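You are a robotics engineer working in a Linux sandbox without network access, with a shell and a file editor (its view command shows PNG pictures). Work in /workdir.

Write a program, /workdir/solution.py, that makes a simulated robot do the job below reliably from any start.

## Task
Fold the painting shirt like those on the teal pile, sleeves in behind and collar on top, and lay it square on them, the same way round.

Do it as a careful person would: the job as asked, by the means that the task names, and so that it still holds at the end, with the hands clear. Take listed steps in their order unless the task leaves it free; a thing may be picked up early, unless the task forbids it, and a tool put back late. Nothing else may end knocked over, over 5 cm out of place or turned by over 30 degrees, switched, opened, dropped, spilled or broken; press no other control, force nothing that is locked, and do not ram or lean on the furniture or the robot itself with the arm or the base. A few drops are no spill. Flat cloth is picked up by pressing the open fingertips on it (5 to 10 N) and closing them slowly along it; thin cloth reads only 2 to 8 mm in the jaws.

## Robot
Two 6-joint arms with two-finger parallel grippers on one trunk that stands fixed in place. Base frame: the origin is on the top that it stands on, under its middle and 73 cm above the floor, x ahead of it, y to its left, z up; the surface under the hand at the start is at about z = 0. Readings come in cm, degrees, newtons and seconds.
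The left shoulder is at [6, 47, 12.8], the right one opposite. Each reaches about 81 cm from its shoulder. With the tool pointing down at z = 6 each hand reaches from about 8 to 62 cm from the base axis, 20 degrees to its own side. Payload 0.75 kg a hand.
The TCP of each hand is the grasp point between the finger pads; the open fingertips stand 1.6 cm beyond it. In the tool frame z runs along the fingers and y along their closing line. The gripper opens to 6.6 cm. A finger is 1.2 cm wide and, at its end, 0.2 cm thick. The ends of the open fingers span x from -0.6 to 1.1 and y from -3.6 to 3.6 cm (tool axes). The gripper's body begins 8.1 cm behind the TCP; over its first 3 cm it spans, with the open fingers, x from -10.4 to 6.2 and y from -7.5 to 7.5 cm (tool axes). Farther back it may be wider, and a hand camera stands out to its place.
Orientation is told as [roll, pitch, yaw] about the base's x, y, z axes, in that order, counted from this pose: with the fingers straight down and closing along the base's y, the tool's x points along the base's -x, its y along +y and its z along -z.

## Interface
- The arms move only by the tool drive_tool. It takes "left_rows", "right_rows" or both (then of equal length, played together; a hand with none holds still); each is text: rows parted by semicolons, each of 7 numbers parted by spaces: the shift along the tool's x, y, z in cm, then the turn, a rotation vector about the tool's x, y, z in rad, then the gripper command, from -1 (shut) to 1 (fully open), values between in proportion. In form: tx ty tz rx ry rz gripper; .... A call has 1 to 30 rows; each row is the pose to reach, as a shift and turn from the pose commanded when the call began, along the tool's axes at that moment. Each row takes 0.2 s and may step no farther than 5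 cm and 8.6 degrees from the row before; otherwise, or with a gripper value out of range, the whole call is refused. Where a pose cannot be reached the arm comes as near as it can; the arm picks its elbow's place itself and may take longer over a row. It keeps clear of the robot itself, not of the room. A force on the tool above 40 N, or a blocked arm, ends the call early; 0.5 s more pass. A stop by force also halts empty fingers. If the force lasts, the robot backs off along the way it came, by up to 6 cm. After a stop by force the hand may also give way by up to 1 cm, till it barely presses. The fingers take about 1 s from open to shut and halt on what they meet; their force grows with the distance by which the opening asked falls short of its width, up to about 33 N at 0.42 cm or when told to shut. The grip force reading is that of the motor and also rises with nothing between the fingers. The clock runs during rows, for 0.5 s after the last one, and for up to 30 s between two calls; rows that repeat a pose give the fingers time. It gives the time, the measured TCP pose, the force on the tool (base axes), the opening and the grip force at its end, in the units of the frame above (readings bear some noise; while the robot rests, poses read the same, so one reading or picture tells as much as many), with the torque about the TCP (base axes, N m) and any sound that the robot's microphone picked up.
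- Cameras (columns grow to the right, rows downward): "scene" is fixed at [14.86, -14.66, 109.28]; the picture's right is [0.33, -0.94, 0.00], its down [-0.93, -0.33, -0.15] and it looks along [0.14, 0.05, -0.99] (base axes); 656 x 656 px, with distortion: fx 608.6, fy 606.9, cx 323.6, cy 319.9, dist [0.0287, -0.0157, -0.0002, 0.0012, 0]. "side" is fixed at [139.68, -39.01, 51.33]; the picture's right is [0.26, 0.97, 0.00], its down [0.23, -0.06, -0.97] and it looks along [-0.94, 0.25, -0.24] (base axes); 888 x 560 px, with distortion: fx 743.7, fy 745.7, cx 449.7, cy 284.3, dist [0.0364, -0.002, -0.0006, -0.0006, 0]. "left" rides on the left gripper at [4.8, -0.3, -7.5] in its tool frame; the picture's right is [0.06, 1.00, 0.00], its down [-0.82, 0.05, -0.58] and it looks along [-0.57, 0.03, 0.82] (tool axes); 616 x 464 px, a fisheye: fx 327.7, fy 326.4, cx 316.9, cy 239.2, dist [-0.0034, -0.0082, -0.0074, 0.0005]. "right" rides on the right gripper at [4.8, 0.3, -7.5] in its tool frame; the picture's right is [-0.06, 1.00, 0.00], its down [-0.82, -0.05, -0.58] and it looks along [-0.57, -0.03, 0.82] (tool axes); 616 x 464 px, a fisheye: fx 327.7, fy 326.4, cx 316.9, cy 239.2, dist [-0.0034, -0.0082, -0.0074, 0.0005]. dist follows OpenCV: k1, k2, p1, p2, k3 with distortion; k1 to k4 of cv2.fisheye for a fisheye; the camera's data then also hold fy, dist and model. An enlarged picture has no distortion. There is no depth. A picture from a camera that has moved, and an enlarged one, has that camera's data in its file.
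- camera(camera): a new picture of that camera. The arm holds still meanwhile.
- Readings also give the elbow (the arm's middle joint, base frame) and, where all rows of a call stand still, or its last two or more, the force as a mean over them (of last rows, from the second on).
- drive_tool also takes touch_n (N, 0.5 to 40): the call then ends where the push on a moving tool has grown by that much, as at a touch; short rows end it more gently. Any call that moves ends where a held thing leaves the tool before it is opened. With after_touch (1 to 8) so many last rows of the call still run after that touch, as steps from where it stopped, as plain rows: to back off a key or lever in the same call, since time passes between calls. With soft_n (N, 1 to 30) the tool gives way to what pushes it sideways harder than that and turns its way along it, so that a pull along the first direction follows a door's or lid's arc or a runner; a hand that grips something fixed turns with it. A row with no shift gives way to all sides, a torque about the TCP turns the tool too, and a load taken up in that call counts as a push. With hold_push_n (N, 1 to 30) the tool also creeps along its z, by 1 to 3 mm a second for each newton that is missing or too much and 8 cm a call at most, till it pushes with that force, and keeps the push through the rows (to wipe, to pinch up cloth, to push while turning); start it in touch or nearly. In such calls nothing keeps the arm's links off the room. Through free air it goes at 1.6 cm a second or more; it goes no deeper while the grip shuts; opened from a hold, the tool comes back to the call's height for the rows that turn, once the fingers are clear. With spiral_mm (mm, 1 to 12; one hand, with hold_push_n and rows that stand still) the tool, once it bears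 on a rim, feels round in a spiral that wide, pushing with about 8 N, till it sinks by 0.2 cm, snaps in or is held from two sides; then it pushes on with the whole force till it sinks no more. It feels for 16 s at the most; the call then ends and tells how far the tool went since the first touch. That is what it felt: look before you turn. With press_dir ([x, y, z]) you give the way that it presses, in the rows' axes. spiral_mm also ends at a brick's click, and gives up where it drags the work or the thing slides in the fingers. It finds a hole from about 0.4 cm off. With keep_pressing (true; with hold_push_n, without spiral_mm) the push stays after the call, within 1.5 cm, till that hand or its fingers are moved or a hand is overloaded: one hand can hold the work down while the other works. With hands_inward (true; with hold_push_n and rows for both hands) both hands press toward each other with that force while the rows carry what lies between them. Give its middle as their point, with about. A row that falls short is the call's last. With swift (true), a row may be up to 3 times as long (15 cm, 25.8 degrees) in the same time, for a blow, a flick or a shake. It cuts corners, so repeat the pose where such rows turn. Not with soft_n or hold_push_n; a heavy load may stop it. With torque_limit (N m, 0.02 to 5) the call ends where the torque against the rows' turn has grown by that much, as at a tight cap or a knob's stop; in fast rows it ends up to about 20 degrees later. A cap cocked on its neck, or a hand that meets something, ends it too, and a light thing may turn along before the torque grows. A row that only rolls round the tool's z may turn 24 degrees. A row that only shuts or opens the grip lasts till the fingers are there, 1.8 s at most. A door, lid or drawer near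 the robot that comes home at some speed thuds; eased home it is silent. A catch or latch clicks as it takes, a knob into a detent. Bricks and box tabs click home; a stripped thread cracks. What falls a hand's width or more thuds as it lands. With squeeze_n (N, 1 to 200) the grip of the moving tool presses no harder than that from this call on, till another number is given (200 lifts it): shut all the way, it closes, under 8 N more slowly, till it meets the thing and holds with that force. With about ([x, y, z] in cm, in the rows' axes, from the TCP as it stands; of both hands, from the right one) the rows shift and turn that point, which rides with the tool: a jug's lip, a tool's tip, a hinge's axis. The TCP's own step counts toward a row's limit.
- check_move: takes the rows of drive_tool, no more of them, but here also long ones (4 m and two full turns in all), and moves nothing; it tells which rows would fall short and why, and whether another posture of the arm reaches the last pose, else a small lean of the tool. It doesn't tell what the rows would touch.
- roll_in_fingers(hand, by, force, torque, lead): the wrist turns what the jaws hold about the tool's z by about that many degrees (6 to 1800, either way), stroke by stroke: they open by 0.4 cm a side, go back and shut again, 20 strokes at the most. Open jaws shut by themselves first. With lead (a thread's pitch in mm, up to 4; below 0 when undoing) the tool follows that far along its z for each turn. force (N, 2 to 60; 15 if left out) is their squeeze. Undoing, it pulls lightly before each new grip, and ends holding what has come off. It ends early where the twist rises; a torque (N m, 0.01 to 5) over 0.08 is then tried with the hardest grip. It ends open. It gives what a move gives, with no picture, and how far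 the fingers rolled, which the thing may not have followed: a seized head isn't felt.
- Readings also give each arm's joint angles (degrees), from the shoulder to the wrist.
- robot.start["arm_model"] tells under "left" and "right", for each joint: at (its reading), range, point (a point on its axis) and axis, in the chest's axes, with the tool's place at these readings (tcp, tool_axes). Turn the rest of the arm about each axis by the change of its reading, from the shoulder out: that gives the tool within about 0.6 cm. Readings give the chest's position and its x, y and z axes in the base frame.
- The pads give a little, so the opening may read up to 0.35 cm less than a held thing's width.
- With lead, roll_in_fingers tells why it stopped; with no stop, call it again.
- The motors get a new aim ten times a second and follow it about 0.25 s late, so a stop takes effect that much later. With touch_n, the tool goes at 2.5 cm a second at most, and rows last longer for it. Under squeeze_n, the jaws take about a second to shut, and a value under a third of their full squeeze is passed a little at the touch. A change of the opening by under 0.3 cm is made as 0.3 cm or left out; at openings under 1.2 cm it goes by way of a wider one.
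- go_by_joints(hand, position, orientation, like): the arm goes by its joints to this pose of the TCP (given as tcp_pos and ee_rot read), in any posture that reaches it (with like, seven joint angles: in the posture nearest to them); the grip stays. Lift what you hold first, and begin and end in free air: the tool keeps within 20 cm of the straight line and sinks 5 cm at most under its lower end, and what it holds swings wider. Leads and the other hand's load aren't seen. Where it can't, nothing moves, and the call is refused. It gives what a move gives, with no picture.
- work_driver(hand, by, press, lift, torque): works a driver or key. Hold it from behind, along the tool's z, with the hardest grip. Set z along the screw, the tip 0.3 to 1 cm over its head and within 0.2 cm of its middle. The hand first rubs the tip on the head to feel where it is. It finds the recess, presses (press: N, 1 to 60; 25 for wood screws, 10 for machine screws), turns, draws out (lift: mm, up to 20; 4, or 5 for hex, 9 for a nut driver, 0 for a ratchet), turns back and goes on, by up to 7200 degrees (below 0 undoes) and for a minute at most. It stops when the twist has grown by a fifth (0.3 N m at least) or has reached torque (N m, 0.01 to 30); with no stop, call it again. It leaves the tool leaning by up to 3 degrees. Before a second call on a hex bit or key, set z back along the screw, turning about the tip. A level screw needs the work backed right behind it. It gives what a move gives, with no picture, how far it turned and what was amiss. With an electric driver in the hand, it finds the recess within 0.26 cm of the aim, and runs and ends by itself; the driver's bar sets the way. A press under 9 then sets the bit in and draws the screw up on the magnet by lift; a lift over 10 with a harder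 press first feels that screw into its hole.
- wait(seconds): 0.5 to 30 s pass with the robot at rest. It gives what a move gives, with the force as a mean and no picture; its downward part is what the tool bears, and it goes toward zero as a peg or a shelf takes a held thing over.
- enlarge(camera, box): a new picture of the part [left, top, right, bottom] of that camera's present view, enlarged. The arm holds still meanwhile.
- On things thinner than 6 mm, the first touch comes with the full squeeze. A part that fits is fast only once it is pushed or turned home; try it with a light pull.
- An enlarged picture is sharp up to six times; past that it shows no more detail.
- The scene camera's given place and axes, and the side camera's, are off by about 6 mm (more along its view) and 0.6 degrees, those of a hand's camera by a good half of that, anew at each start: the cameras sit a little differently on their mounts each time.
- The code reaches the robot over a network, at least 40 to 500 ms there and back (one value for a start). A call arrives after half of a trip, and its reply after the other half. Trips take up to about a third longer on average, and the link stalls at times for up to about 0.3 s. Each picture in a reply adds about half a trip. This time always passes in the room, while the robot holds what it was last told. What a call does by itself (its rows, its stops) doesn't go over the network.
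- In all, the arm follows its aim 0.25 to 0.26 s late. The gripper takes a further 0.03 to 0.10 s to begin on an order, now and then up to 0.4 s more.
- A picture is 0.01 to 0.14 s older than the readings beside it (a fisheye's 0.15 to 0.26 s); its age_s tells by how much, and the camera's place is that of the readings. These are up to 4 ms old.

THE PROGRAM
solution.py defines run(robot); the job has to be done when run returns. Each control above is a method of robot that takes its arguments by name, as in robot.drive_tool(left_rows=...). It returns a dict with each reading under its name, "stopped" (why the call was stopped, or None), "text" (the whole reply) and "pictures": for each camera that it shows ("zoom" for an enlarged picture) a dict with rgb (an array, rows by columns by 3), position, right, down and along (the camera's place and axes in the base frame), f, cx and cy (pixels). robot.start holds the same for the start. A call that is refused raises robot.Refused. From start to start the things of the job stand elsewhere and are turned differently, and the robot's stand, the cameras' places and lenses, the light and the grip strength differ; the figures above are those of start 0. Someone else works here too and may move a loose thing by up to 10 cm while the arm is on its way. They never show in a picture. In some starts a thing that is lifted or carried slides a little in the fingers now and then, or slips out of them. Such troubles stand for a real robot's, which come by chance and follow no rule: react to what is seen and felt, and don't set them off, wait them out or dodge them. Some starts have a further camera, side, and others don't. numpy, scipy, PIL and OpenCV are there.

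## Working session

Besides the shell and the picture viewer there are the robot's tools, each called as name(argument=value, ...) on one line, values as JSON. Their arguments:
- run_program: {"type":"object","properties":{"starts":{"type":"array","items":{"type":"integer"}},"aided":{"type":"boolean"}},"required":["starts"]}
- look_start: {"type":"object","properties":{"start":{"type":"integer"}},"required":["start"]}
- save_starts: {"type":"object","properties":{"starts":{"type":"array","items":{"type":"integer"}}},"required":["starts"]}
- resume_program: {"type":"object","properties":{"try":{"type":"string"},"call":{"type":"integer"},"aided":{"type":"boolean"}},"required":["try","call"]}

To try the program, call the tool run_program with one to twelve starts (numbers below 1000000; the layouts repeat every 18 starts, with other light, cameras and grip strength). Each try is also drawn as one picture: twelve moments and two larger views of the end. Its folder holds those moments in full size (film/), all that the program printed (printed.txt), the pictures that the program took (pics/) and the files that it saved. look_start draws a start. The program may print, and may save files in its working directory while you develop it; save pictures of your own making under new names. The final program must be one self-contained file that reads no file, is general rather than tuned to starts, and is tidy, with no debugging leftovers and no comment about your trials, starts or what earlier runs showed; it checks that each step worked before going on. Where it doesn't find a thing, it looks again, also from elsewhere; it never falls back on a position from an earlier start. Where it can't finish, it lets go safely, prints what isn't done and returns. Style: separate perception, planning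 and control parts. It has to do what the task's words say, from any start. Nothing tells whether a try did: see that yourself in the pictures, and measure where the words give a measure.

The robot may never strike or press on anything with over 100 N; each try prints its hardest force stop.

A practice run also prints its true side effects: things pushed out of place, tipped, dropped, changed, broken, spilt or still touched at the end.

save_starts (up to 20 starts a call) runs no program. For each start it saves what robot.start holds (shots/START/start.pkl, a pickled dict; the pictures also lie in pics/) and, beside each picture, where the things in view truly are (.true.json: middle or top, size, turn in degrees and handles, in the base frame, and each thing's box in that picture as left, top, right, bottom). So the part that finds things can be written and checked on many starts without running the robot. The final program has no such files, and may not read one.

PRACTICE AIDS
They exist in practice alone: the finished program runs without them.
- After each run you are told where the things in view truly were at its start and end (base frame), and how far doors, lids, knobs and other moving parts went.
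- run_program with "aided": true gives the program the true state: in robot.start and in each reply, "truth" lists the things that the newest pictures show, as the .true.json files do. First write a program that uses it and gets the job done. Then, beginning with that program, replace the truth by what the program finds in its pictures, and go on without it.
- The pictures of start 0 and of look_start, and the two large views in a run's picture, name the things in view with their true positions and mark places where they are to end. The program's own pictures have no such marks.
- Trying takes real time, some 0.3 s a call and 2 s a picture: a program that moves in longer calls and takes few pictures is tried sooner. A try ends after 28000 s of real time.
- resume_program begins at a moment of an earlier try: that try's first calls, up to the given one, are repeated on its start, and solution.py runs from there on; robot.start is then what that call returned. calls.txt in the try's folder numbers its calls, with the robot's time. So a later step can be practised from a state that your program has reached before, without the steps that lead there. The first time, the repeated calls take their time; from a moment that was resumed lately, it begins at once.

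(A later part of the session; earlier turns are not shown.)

View /workdir/dev/m1.png

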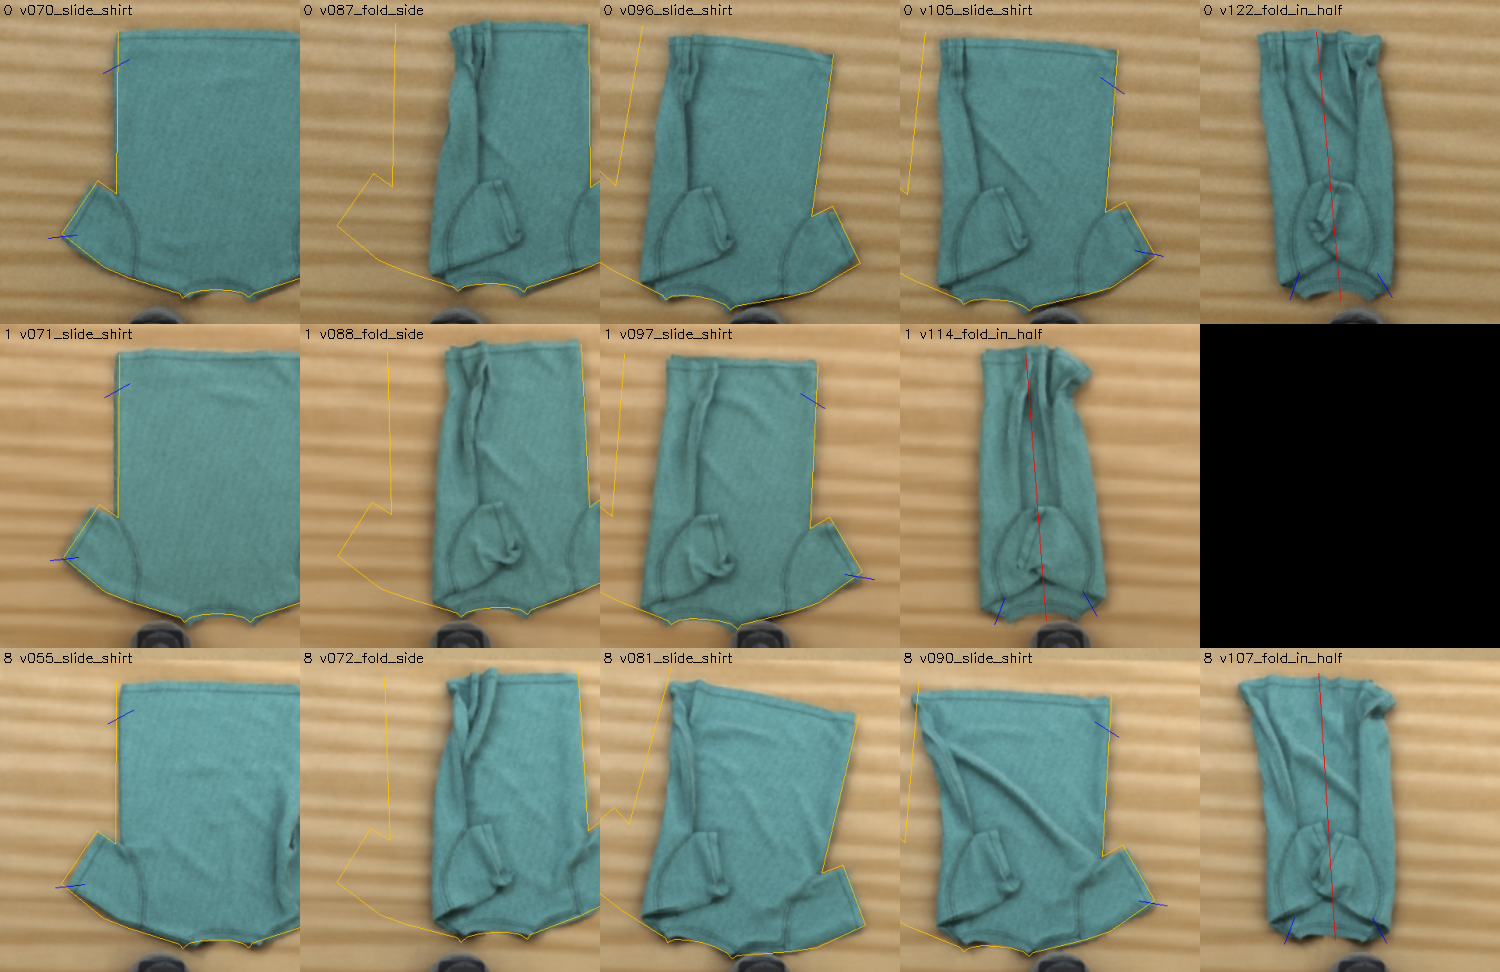

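```bash
cd /workdir && wc -l dev/s[0-9]_*.py dev/dbg.py && cat dev/s1_head.py && cat dev/s4_plan.py
```

```text
   74 dev/s1_head.py
  474 dev/s2_see.py
  279 dev/s3_control.py
  320 dev/s4_plan.py
  300 dev/s5_job.py
   95 dev/dbg.py
 1542 total
"""Spread a crumpled shirt, fold it like those on the pile and lay it on them.

Lengths are in cm and angles in degrees, in the base frame, unless said otherwise.
"""
import re
from dataclasses import dataclass

import cv2
import numpy as np
from scipy import ndimage, optimize
from scipy.spatial.transform import Rotation

HANDS = ("left", "right")
SIDE = {"left": 1.0, "right": -1.0}


class Setback(Exception):
    """A step did not work; the shirt has to be looked at again."""


class Missed(Setback):
    """The jaws shut on nothing."""


def unit(vector):
    vector = np.asarray(vector, float)
    return vector / max(np.linalg.norm(vector), 1e-9)


def direction(angle):
    return np.array([np.cos(np.radians(angle)), np.sin(np.radians(angle))])


def bearing(vector):
    return np.degrees(np.arctan2(vector[1], vector[0]))


def wrapped(angle, period=360.0):
    return (angle + period / 2) % period - period / 2


def at_height(point, z):
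    return np.array([point[0], point[1], z], float)


def turn_matrix(rotation_vector):
    return Rotation.from_rotvec(rotation_vector).as_matrix()


@dataclass(frozen=True)
class Place:
    """Where a flat thing lies: a point on it, and the way from its collar toward its other end."""
    origin: np.ndarray
    heading: float

    @property
    def axes(self):
        return np.array([direction(self.heading), direction(self.heading + 90.0)])

    def point(self, ahead, left=0.0):
        return self.points([ahead, left])

    def points(self, local):
        return self.origin + np.asarray(local, float) @ self.axes

    def local(self, points):
        return (np.asarray(points, float) - self.origin) @ self.axes.T

    def moved_like(self, before, after):
        """This place after the rigid motion that takes before to after."""
        return Place(after.points(before.local(self.origin)), self.heading + after.heading - before.heading)

    def differs(self, other):
        return np.linalg.norm(self.origin - other.origin), abs(wrapped(self.heading - other.heading))


# ---------------------------------------------------------------------------
# Planning: sliding the pile
# ---------------------------------------------------------------------------

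PUSH_HAND = "left"
PUSH_LEAN = 15.0
PUSH_HEIGHT = 1.2
PUSH_RUN_UP = 3.0
FRICTION_RADIUS = 8.6
LANE_START = 35.0
ROBOT_FEET = ((np.zeros(2), 4.5), (SHOULDER["left"][:2], 11.5))


@dataclass(frozen=True)
class Push:
    """An arc along which two fingertips can slide the pile without losing it; way is counted from its heading."""
    start: Place
    way: float
    length: float
    turn: float

    @classmethod
    def between(cls, start, end):
        chord, turn = end.origin - start.origin, wrapped(end.heading - start.heading)
        return cls(start, bearing(chord) - start.heading - turn / 2,
                   max(np.linalg.norm(chord) / np.sinc(turn / 360.0), 1e-3), turn)

    def place(self, share=1.0):
        turn = share * self.turn
        chord = share * self.length * np.sinc(turn / 360.0) * direction(self.start.heading + self.way + turn / 2)
        return Place(self.start.origin + chord, self.start.heading + turn)

    @property
    def slant(self):
        return wrapped(self.way, 90.0)

    @property
    def face(self):
        """Half the depth and half the width of the pile as seen by the fingers."""
        return PILE_HALF if round((self.way - self.slant) / 90.0) % 2 == 0 else PILE_HALF[::-1]

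    @property
    def contact(self):
        """Where the line of the needed force meets the pushed side, to the left of its middle."""
        lever = -np.radians(self.turn) / self.length * FRICTION_RADIUS ** 2
        return lever / np.cos(np.radians(self.slant)) - self.face[0] * np.tan(np.radians(self.slant))

    @property
    def cost(self):
        return 15.0 + self.length + 0.4 * abs(self.slant) + 0.15 * self.contact ** 2

    def fingers(self, share, back=0.0):
        """The point between the fingertips, and the way they push."""
        place, limit = self.place(share), self.face[1] - 5.2
        facing = Place(place.origin, place.heading + self.way - self.slant)
        return facing.point(-self.face[0] - 0.8 - back, np.clip(self.contact, -limit, limit)), facing.heading

    def stages(self):
        return [(0.0, PUSH_RUN_UP)] + [(share, 0.0) for share in np.linspace(0, 1, 7)] + [(1.0, PUSH_RUN_UP)]

    def steady(self):
        return abs(self.slant) < 21.0 and abs(self.contact) < self.face[1] - 4.0

    def clear(self, bounds, cloth):
        for share, back in self.stages():
            place, (tip, way) = self.place(share), self.fingers(share, back)
            if np.any(place.origin > np.maximum(bounds, self.start.origin + 0.01)):
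                return False
            if any(outside(place, PILE_HALF, foot) < min(radius + 1.0, outside(self.start, PILE_HALF, foot) - 0.3)
                   for foot, radius in ROBOT_FEET):
                return False
            if len(cloth) and share > 0.3 and outside(place, PILE_HALF, cloth).min() < 1.0:
                return False
            leans = np.outer([PUSH_LEAN, 2.0], direction(way))
            if not within_reach(PUSH_HAND, at_height(tip, PUSH_HEIGHT), pointing(leans)).any():
                return False
        return True


def plan_pushes(start, goals, bounds, cloth=(), most=3):
    """The cheapest few pushes that take the pile to one of the goals (place, cost), or None.

    bounds limits the x and y of its middle, so that it stays on the table; cloth holds points to keep off.
    """
    fringe = [(0.0, [])]
    for count in range(most):
        options = []
        for cost, pushes in fringe:
            for goal, extra in goals:
                last = Push.between(pushes[-1].place() if pushes else start, goal)
                if last.steady():
                    options.append((cost + last.cost + extra, pushes + [last]))
        for _, pushes in sorted(options, key=lambda option: option[0]):
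            if all(push.clear(bounds, cloth) for push in pushes[::-1]):
                return pushes
        lengths = np.arange(3.0, 28.0, 2.0 + 2.0 * count)
        fringe = [(cost + push.cost, pushes + [push])
                  for cost, pushes in fringe if not pushes or pushes[-1].clear(bounds, cloth)
                  for way in (0.0, 90.0, 180.0, 270.0) for bend in np.linspace(-4.8, 4.8, 9 - 4 * min(count, 1))
                  for length in lengths
                  for push in [Push(pushes[-1].place() if pushes else start, way, length, bend * length)]
                  if push.steady() and count + 1 < most]
    return None


def docked(place, spare=0.0):
    """Whether the pile's collar end faces the middle of the table, with room for the packet in line with it."""
    lane = place.point(-LANE_START)
    return (62.0 + 2 * spare < place.heading < 108.0 - 2 * spare and 23.0 + spare < lane[0] < 42.0 - spare
            and -6.0 + spare < lane[1] < 11.0 - spare)


def dock_goals():
    places = [Place(np.array([x, y]), heading) for x in (30.0, 33.0, 36.0, 39.0, 41.0)
              for y in (32.0, 35.0, 38.0, 41.0) for heading in (70.0, 77.0, 84.0, 92.0)]
    return [(place, 0.5 * np.linalg.norm(place.origin - [36.0, 36.0]) + 0.1 * place.heading)
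            for place in places if docked(place, 2.5)]


def goals_near(place, shift=1.2, turn=5.0):
    return [(Place(place.origin + [x * shift, y * shift], place.heading + k * turn), 4.0 * (abs(x) + abs(y) + abs(k)))
            for x in (-1, 0, 1) for y in (-1, 0, 1) for k in (-1, 0, 1)]


# ---------------------------------------------------------------------------
# Planning: pinches and the ways that the cloth is taken along
# ---------------------------------------------------------------------------

OTHER = {"left": "right", "right": "left"}
HEM_GRIP = 37.0
HALF_FOLD_LINE = 24.0
TRAIL = 15.0

# The hands' x, z, forward lean and slack: the hem swings out and is drawn back over the table, face down.
LIFT = ((36.0, 20.0, 0.0, 0.0), (40.0, 38.0, 10.0, 0.0), (44.0, 46.0, 25.0, 0.0))
SWING = ((52.0, 41.0, 50.0, 0.0), (56.0, 39.0, 85.0, 0.0), (56.0, 35.0, 80.0, 0.0), (46.0, 31.0, 80.0, 0.0),
         (36.0, 20.0, 65.0, 0.0))
LANDING = ((28.0, 11.0, 35.0, 0.0), (24.0, 7.5, 20.0, 1.5), (20.5, 3.5, 10.0, 3.5), (18.5, 1.3, 5.0, 4.0),
           (14.3, 1.0, 0.0, 0.0))

# How far the grip is past the pile's middle, its height and its lean toward the collar.
CLIMB = ((-17.0, 7.0, 20.0), (-13.5, 11.0, 30.0), (-7.0, 11.0, 30.0), (-2.0, 8.8, 20.0), (3.0, 7.2, 10.0))


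@dataclass
class Pinch:
    """A pinch of an edge: one fingertip stays on the cloth at spot, and the other sweeps the edge toward it."""
    pose: Pose
    spot: np.ndarray
    out: np.ndarray
    opening: float


def edge_pinch(hand, edge, out, inside, opening, lean=(0.0, 0.0), near=None, z=0.0):
    out = unit(out)
    spot = np.asarray(edge, float) - inside * out
    middle = spot + out * opening / 2
    pose = hand_pose(hand, at_height(middle, z), jaw_yaw(hand, middle, out, near), lean, level=True)
    return Pinch(pose, spot, out, opening)


def lean_apart(hand, distance):
    """The lean that keeps two grippers clear of each other whose fingertips are so far apart."""
    return np.array([0.0, -SIDE[hand]]) * np.clip(2.6 * (26.5 - distance), 0.0, 32.0)


def shoulder_pinches(neckline, reaches):
    """A pinch for each hand on the shoulders, so far along them, and how far out it is in the open shirt."""
    edges = sorted(((*neckline.shoulder(side, along), along) for side, along in reaches.items()),
                   key=lambda edge: -edge[0][1])
    apart = np.linalg.norm(edges[0][0] - edges[1][0]) - 2.0
    pinches, offsets = {}, {}
    for hand, (point, out, along) in zip(HANDS, edges):
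        pinches[hand] = edge_pinch(hand, point, out, 2.7, 4.6, lean_apart(hand, apart), near=-75.0 * SIDE[hand])
        offsets[hand] = SIDE[hand] * (resampled(HALF_SHIRT, [along])[0, 1] - 0.5)
    return pinches, offsets


def lay_paths(offsets, middle, stages):
    """The stages as poses of the hands that hold the shoulders; a little slack lets the sleeves land outward."""
    apart = offsets["left"] - offsets["right"]
    return {hand: [hand_pose(hand, [x, middle + offset - SIDE[hand] * slack, z],
                             -90.0 * SIDE[hand],
                             lean_apart(hand, apart - 2 * slack) * np.cos(np.radians(lean)) + [lean, 0.0])
                   for x, z, lean, slack in stages]
            for hand, offset in offsets.items()}


def lengthwise(place):
    return abs(place.heading) < 25.0 and place.origin[0] < 15.0 and abs(place.origin[1]) < 14.0


def working_place(own, aside):
    """Where the shirt should lie to have its own side folded: shifted toward the hand that has to reach across."""
    return Place(np.array([6.0, -SIDE[own] * aside]), 0.0)


def slide_paths(spread, goal):
    """Two fingertips pressed on the leading side, near its ends, take the shirt to the goal."""
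    place = spread.place
    far = "left" if goal.point(25.0)[1] > place.point(25.0)[1] else "right"
    side = SIDE[far]
    spots = {far: (36.0, side * (min(spread.side(side, 36.0), HEM[1]) - 2.2)), OTHER[far]: (7.5, side * 7.2)}
    length = max(np.linalg.norm(goal.points(spot) - place.points(spot)) for spot in spots.values())
    stages = [Place(place.origin + share * (goal.origin - place.origin),
                    place.heading + share * (goal.heading - place.heading))
              for share in np.linspace(0.0, 1.0, 2 + int(length / 1.5))]
    paths = {}
    for hand, spot in spots.items():
        ends = [hand_pose(hand, at_height(end.points(spot), 0.3), bearing(outward(hand, goal.points(spot))))
                for end in (place, goal)]
        lean = max((end.lean for end in ends), key=np.linalg.norm)
        paths[hand] = [hand_pose(hand, at_height(stage.points(spot), 0.3), ends[1].yaw, lean) for stage in stages]
    return paths


def first_feasible(plan, choices):
    """The plan for the first of the choices that the arms can carry out."""
    for choice in choices[:-1]:
        try:
            return plan(*choice)
        except Setback:
            continue
    return plan(*choices[-1])


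def side_pinches(spread, own):
    """The own hand takes the cuff; the other reaches across for the side, near the hem."""
    side, place = SIDE[own], spread.place

    def across(ahead, slant):
        edge = place.point(ahead, side * spread.side(side, ahead))
        return edge_pinch(OTHER[own], edge, direction(place.heading + side * slant), 2.7, 4.6, z=0.2)

    return {own: edge_pinch(own, place.points(spread.cuff(side)), [-0.1, side] @ place.axes, 2.2, 4.6),
            OTHER[own]: first_feasible(across, [(HEM_GRIP - short, slant) for short in (0.0, 3.0)
                                                for slant in (118.0, 130.0, 140.0)])}


def side_fold_paths(place, goal, own, grips, line):
    """Pulls the shirt from place to goal by the side that is held, and turns that side over about the line."""
    side, paths = SIDE[own], {}
    for hand, grip in grips.items():
        ahead, out = place.local(grip.tip[:2])
        radius, rest = side * out - line, 1.4 if hand == own else 1.7
        stages = [(place, radius - 0.2, 2.0), (goal, radius - 0.2, 2.0)]
        stages += [(goal, radius * np.cos(angle), 0.9 * radius * np.sin(angle) + rest * angle / np.pi)
                   for angle in np.radians([35, 60, 90, 120, 145, 165, 180])]
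        paths[hand] = [hand_pose(hand, at_height(where.point(ahead, side * (line + beyond)), z), grip.yaw, grip.lean)
                       for where, beyond, z in stages]
    return paths


def collar_pinches(strip):
    pinches = {}
    for hand in HANDS:
        side = SIDE[hand]
        out, along = [-0.9, 0.42 * side] @ strip.place.axes, [-0.42, -0.9 * side] @ strip.place.axes
        pinches[hand] = edge_pinch(hand, strip.place.point(strip.top(7.5 * side), 7.5 * side), out, 3.0, 4.6,
                                   26.0 * along)
    return pinches


def half_fold_paths(strip, grips):
    """Arcs that take the collar's tips a little past the hem."""
    paths = {}
    for hand, grip in grips.items():
        ahead, out = strip.place.local(grip.tip[:2])
        span = 2.0 * (HALF_FOLD_LINE - ahead)
        paths[hand] = [hand_pose(hand, at_height(strip.place.point(ahead + span * share, out),
                                                 2.3 * share + 0.4 * span * max(np.sin(np.pi * share), 0.0) ** 0.8),
                                 grip.yaw + 50.0 * SIDE[hand] * share,
                                 (1.0 - share) * grip.lean + share * np.array([0.0, -32.0 * SIDE[hand]]))
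                       for share in (0.08, 0.2, 0.35, 0.5, 0.65, 0.8, 0.92, 1.0)]
    return paths


def fold_pinch(packet, z=0.0):
    place = packet.place
    return edge_pinch(PUSH_HAND, place.point(packet.half[0]), direction(place.heading), 2.6, 5.0,
                      near=place.heading % 360.0 - 90.0, z=z)


def tow_path(packet, grip, pile):
    """Takes the packet by its fold, like a cart by its shaft, to the start of the lane in line with the pile."""
    heading = packet.place.heading
    axle = grip.tip[:2] - TRAIL * direction(heading)
    goal = pile.point(-LANE_START)
    course = min((bearing(goal - axle) + back for back in (0.0, 180.0)),
                 key=lambda way: abs(wrapped(way - heading)) + abs(wrapped(pile.heading - way)))
    course = heading + wrapped(course - heading) if np.linalg.norm(goal - axle) > 4.0 else heading
    final = course + wrapped(pile.heading - course)
    stops = ([(axle, way) for way in np.linspace(heading, course, 2 + int(abs(course - heading) / 10))]
             + [(goal, way) for way in np.linspace(course, final, 2 + int(abs(final - course) / 10))])
    return [hand_pose(PUSH_HAND, at_height(point + TRAIL * direction(way), 1.8), grip.yaw + way - heading)
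            for point, way in stops]


def climb_path(packet, grip, pile):
    """Up over the pile's collar end and along it, till the packet's middle is over the pile's."""
    ahead, aside = packet.place.local(grip.tip[:2])
    yaw = grip.yaw + wrapped(pile.heading - packet.place.heading)
    return [hand_pose(PUSH_HAND, at_height(pile.point(past, aside), z), yaw, -lean * direction(pile.heading))
            for past, z, lean in CLIMB + ((ahead, PILE_TOP + 1.8, 3.0),)]


def viewing_pose(hand, target):
    """A pose from which the hand's camera looks down on the target past the fingers, widest along x if it can."""
    choices = [(np.hypot(x, y) + 0.3 * turn - 1.6 * distance, -SIDE[hand] * (90.0 - turn), (x, y), distance)
               for x in range(-36, 37, 9) for y in range(-36, 37, 9) for turn in (0, 30, 60, 90)
               for distance in (54.0, 46.0, 38.0)]
    for _, yaw, lean, distance in sorted(choices):
        axes = tool_pose([0, 0, 0], yaw, lean).axes
        sight = axes @ [-np.sin(np.radians(8.0)), 0.0, np.cos(np.radians(8.0))]
        tip = at_height(target, 0.0) - distance * sight + axes @ [-4.8, 0.0, 7.5 + FINGERTIP]
        if tip[0] > 14.0 and abs(tip[1]) < 58.0 and within_reach(hand, tip + [-1.0, 0.0, 0.5], axes[None, :, 2])[0]:
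            return tool_pose(tip, yaw, lean)
    return None
```

```bash
cd /workdir && cat dev/s5_job.py
```

```text
# ---------------------------------------------------------------------------
# Control: looking
# ---------------------------------------------------------------------------

class Eyes:
    """Takes top views with the scene camera, and with the hands' cameras where that one doesn't see."""

    SHOWN_TIPS = ({"left": (42.0, 16.0, 14.0), "right": (23.0, -5.0, 14.0)},
                  {"left": (23.0, 8.0, 14.0), "right": (44.0, -6.0, 14.0)})
    SEARCH = ((30.0, -20.0), (32.0, 45.0), (30.0, 15.0), (12.0, -15.0), (12.0, 18.0))

    def __init__(self, robot, arms):
        self.robot, self.arms = robot, arms
        self.error = np.zeros(6)

    def picture(self, camera):
        return self.robot.camera(camera=camera)["pictures"][camera]

    def calibrate(self):
        """Shows the scene camera the fingertips, to learn how it sits."""
        tips, pixels = [], []
        self.arms.set_jaws(HANDS, 0.0)
        for places in self.SHOWN_TIPS:
            for hand, tip in places.items():
                way = outward(hand, tip)
                self.arms.go(hand, hand_pose(hand, tip, bearing(way), 70.0 * way))
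            camera = self.picture("scene")
            for pose in map(self.arms.pose, HANDS):
                tip = pose.tip + 0.25 * pose.axes[:, 0]
                pixel = find_fingertip(camera, tip, pose.axes[:, 2])
                if pixel is not None:
                    tips.append(tip)
                    pixels.append(pixel)
            self.arms.park()
        if tips:
            self.error = mounting_error(camera, np.array(tips), np.array(pixels))
        self.arms.set_jaws(HANDS, FULL_OPENING)

    def from_above(self, z):
        self.arms.park()
        return TopView.of(adjusted(self.picture("scene"), self.error), z)

    def from_hand(self, view, target, z):
        """The view with its gaps around the target filled in by the nearer hand's camera."""
        hand = "left" if target[1] > 8.0 else "right"
        pose = viewing_pose(hand, target)
        if pose is None:
            return view
        self.arms.go(hand, pose)
        self.arms.set_jaws([hand], FULL_OPENING)
        camera = self.picture(hand)
        self.arms.park()
        return view.filled_in(TopView.of(matched(camera, view, z), z))

    def shirt(self, pile, z=0.5):
        """A view that shows the whole shirt, and its mask."""
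        view, search = self.from_above(z), iter(self.SEARCH)
        for _ in range(2):
            while view.shirt(pile) is None:
                target = next(search, None)
                if target is None:
                    raise Setback("the shirt is nowhere to be seen")
                view = self.from_hand(view, target, z)
            gap = view.cut_off(view.shirt(pile))
            if len(gap) < 12:
                break
            view = self.from_hand(view, gap.mean(axis=0), z)
        return view, view.shirt(pile)

    def aim_at(self, poses, mask, z=0.3):
        """Brings the hands close over the poses, and lets their own cameras tell where the cloth's edge is."""
        self.arms.hover(poses, self.arms.LOOK_HEIGHT)
        for hand, pose in poses.items():
            self.arms.register(hand, edge_shift(self.picture(hand), mask, pose.tip[:2], z))

    def stack(self, near=None, z=PILE_TOP):
        """The place of the topmost folded shirt, or None."""
        view = self.from_above(z)
        for target in ([] if near is None else [near.origin]) + [self.SEARCH[1], self.SEARCH[2], None]:
            place = find_stack(view, near)
            if target is None or (place is not None and whole_flower(view, place)):
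                return place
            view = self.from_hand(view, target if place is None else place.origin, z)


# ---------------------------------------------------------------------------
# The job
# ---------------------------------------------------------------------------

def worst(faults):
    name = max(faults, key=faults.get)
    return name, faults[name]


class Job:
    ATTEMPTS = 1
    SPREADING_MOVES = 7

    def __init__(self, robot):
        self.arms = Arms(robot)
        self.eyes = Eyes(robot, self.arms)
        self.pile = None
        self.pile_home = None

    def run(self):
        self.arms.park()
        self.eyes.calibrate()
        self.pile = self.eyes.stack()
        if self.pile is None:
            raise Setback("the pile is nowhere to be seen")
        place = self.spread_out()
        place = self.retried(self.fold_side, place, "left", ())
        place = self.retried(self.fold_side, place, "right", (1,))
        self.retried(self.fold_in_half, place)
        self.dock_pile()
        self.retried(self.lay_on_pile)
        self.return_pile()

    def retried(self, step, *arguments):
        """Does the step, anew if its pinch takes no cloth."""
        for _ in range(3):
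            try:
                return step(*arguments)
            except Missed:
                self.let_go()
        raise Setback("the jaws take no cloth")

    def let_go(self):
        """Sets down whatever is held and lifts the open hands."""
        for step in (self.set_down, self.lift_off):
            try:
                step()
            except Setback as setback:
                print(f"While letting go: {setback}")

    def set_down(self):
        """Lowers cloth that hangs from the hands, drawing it out on the table."""
        held = [hand for hand in HANDS if self.arms.holds(hand) and self.arms.pose(hand).tip[2] > 14.0]
        if len(held) == 1:
            self.lift_off([OTHER[held[0]]])
            self.arms.park([OTHER[held[0]]])
        if held:
            start = 14.0 if len(held) == 2 else -8.0
            self.arms.follow({hand: [hand_pose(hand, point, -90.0 * SIDE[hand]) for point in (
                (38.0, SIDE[hand] * start, min(self.arms.pose(hand).tip[2], 36.0)), (24.0, SIDE[hand] * 15.0, 2.0))]
                for hand in held})

    def lift_off(self, hands=HANDS):
        self.arms.set_jaws(hands, 4.0, 2)
        low = [hand for hand in hands if self.arms.aim[hand].tip[2] < 13.0]
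        if low:
            self.arms.move({hand: self.arms.aim[hand].shifted([0, 0, 9.0]) for hand in low}, step=2.5)

    def pinch(self, pinches, mask, z=0.3):
        self.eyes.aim_at({hand: pinch.pose for hand, pinch in pinches.items()}, mask, z)
        return self.arms.pinch(pinches)

    def spread_out(self):
        """Gets the shirt to lie open and face down, with its collar toward the robot; returns its place."""
        for _ in range(self.SPREADING_MOVES):
            view, mask = self.eyes.shirt(self.pile)
            neckline = find_neckline(mask)
            if area(mask) > 900.0:
                spread = fit_shirt(view, mask, np.arange(0.0, 360.0, 60.0))
                faults = open_faults(view, spread)
                if worst(faults)[1] < 1.0 and lengthwise(spread.place):
                    return spread.place
                if neckline.misfit > 0.28 and faults["body"] < 6.0:
                    neckline = Neckline(spread.place, 0.0, neckline.edge)
            try:
                if neckline.misfit < 0.3:
                    self.lay_out(view, mask, neckline)
                else:
                    self.draw_apart(mask, *outer_tips(mask)[0])
            except Setback as setback:
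                print(f"Spreading anew: {setback}")
                self.let_go()
        raise Setback("the shirt doesn't lie open")

    def draw_apart(self, mask, tip, out):
        """Drags the heap to the right by a tip, which brings out the shoulders."""
        hand = "right" if np.linalg.norm(tip - SHOULDER["right"][:2]) < 60.0 else "left"
        grip = self.pinch({hand: edge_pinch(hand, tip, out, 3.0, 5.0)}, mask)[hand]
        end = min(-19.0, tip[1] - 20.0)
        yaw = grip.yaw + np.clip(wrapped(-90.0 - bearing(out)), -60.0, 60.0) if hand == "right" else -80.0
        self.arms.follow({hand: [hand_pose(hand, at_height(grip.tip, 6.0), grip.yaw, grip.lean)]
                          + [hand_pose(hand, point, yaw) for point in
                             ((28.0, tip[1] - 12.0, 7.0), (28.0, end + 2.0, 5.0), (28.0, end, 1.5))]})
        self.arms.release({hand: [0.0, -1.0]}, opening=4.0, rise=10.0)

    def lay_out(self, view, mask, neckline):
        """Lifts the shirt by its shoulders and lays it down again."""
        reaches = {side: clean_shoulder(view, neckline, side) for side in (1, -1)}
        pinches, offsets = shoulder_pinches(neckline, reaches)
        grips = self.pinch(pinches, mask)
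        corners = self.pile.points(PILE_HALF * [[-1, -1], [0, -1]])
        middle = np.clip(corners[:, 1].min() - 29.0, -3.0, 0.0)
        self.arms.follow({hand: [hand_pose(hand, at_height(grips[hand].tip, 8.0), grips[hand].yaw, grips[hand].lean)]
                          + path for hand, path in lay_paths(offsets, middle, LIFT).items()})
        self.arms.check_grips(HANDS)
        self.arms.follow(lay_paths(offsets, middle, SWING + LANDING), step=3.0)
        self.arms.release({hand: [-3.0, 2.4 * SIDE[hand]] for hand in HANDS}, opening=2.6)

    def locate(self, heading, folded):
        spread = fit_shirt(*self.eyes.shirt(self.pile), (heading - 12.0, heading + 12.0), folded)
        for side in folded:
            side_fold_faults(spread, side)
        return spread

    def slide_shirt(self, spread, goal):
        self.arms.slide(slide_paths(spread, goal))

    def fold_side(self, place, own, folded):
        """Folds the own hand's side in, given which sides are folded already; returns the shirt's new place."""
        spread, start, goal = self.locate(place.heading, folded), working_place(own, 9.0), working_place(own, 3.0)
        for _ in range(2):
            if max(np.linalg.norm(spread.place.point(ahead) - start.point(ahead)) for ahead in (0.0, HEM_GRIP)) > 3.0:
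                self.slide_shirt(spread, start)
                spread = self.locate(start.heading, folded)
        grips = self.pinch(side_pinches(spread, own), spread.mask, 0.5)
        paths = side_fold_paths(spread.place, goal, own, grips, FOLD_LINE)
        self.arms.follow({hand: path[:2] for hand, path in paths.items()}, step=2.0)
        if not all(map(self.arms.holds, HANDS)):
            raise Missed("the side has slipped out of the jaws")
        self.arms.arrive({hand: path[2:] for hand, path in paths.items()}, step=2.5)
        self.arms.check_grips(HANDS)
        self.arms.release({hand: [0.0, -2.0 * SIDE[own]] @ goal.axes for hand in HANDS})
        return goal

    def fold_in_half(self, place):
        strip = fit_strip(Spread(place, self.eyes.shirt(self.pile)[1]))
        strip_faults(strip)
        grips = self.pinch(collar_pinches(strip), strip.mask)
        self.arms.arrive(half_fold_paths(strip, grips), step=2.5)
        self.arms.check_grips(HANDS)
        self.arms.release({hand: [3.0, 0.6 * SIDE[hand]] @ strip.place.axes for hand in HANDS})

    def packet(self):
        view, mask = self.eyes.shirt(self.pile, 1.5)
        packet = fit_packet(view, mask)
        if packet is None:
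            raise Setback("the flower isn't on top")
        packet_faults(packet)
        return packet, mask

    def push(self, push):
        stages = [push.fingers(share, back) for share, back in push.stages()]
        yaw = jaw_yaw(PUSH_HAND, stages[4][0], direction(stages[4][1] + 90.0)) - stages[4][1]
        poses = [hand_pose(PUSH_HAND, at_height(tip, PUSH_HEIGHT), yaw + way, PUSH_LEAN * direction(way))
                 for tip, way in stages]
        self.arms.hover({PUSH_HAND: poses[0]}, 0.0)
        self.arms.follow({PUSH_HAND: poses[1:]}, step=1.2)
        self.arms.move({PUSH_HAND: poses[-1].shifted([0, 0, 11.0])})

    def slide_pile(self, goals, arrived, top, cloth=(), z=PILE_TOP):
        """Pushes the pile till it has arrived, following it by the shirt on its top, whose place is given."""
        bounds = np.maximum([41.5, 42.0], self.pile_home.origin + 1.5)
        for _ in range(6):
            if arrived(self.pile):
                return
            pushes = plan_pushes(self.pile, goals, bounds, cloth)
            if pushes is None:
                raise Setback("there is no way to slide the pile")
            self.push(pushes[0])
            expected = top.moved_like(self.pile, pushes[0].place())
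            found = self.eyes.stack(expected, z) or expected
            self.pile, top = self.pile.moved_like(top, found), found
        raise Setback("the pile doesn't go where it is pushed")

    def dock_pile(self):
        _, mask = self.packet()
        self.pile = self.pile_home = self.eyes.stack(self.pile)
        self.slide_pile(dock_goals(), docked, self.pile, outline(mask)[::4])

    def lay_on_pile(self):
        packet, mask = self.packet()
        grip = self.pinch({PUSH_HAND: fold_pinch(packet)}, mask, 1.5)[PUSH_HAND]
        self.arms.arrive({PUSH_HAND: tow_path(packet, grip, self.pile)}, step=2.5)
        self.peek()
        self.arms.arrive({PUSH_HAND: climb_path(packet, grip, self.pile)}, step=2.5)
        self.peek()
        self.arms.check_grips([PUSH_HAND])
        shift = at_height(direction(self.pile.heading), 0.0)
        self.arms.drive({PUSH_HAND: [(self.arms.aim[PUSH_HAND].shifted(shift * opening / 2), opening)
                                     for opening in (1.5, 3.0)]})
        self.arms.move({PUSH_HAND: self.arms.aim[PUSH_HAND].shifted([0, 0, 9.0])}, step=2.0)

    def peek(self):
        pass

    def return_pile(self):
        top = self.eyes.stack(self.pile, PILE_TOP + 3.0) or self.pile
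        self.slide_pile(goals_near(self.pile_home),
                        lambda place: np.all(np.less(place.differs(self.pile_home), (3.0, 15.0))), top, z=PILE_TOP + 3.0)


def run(robot):
    Job(robot).run()
```

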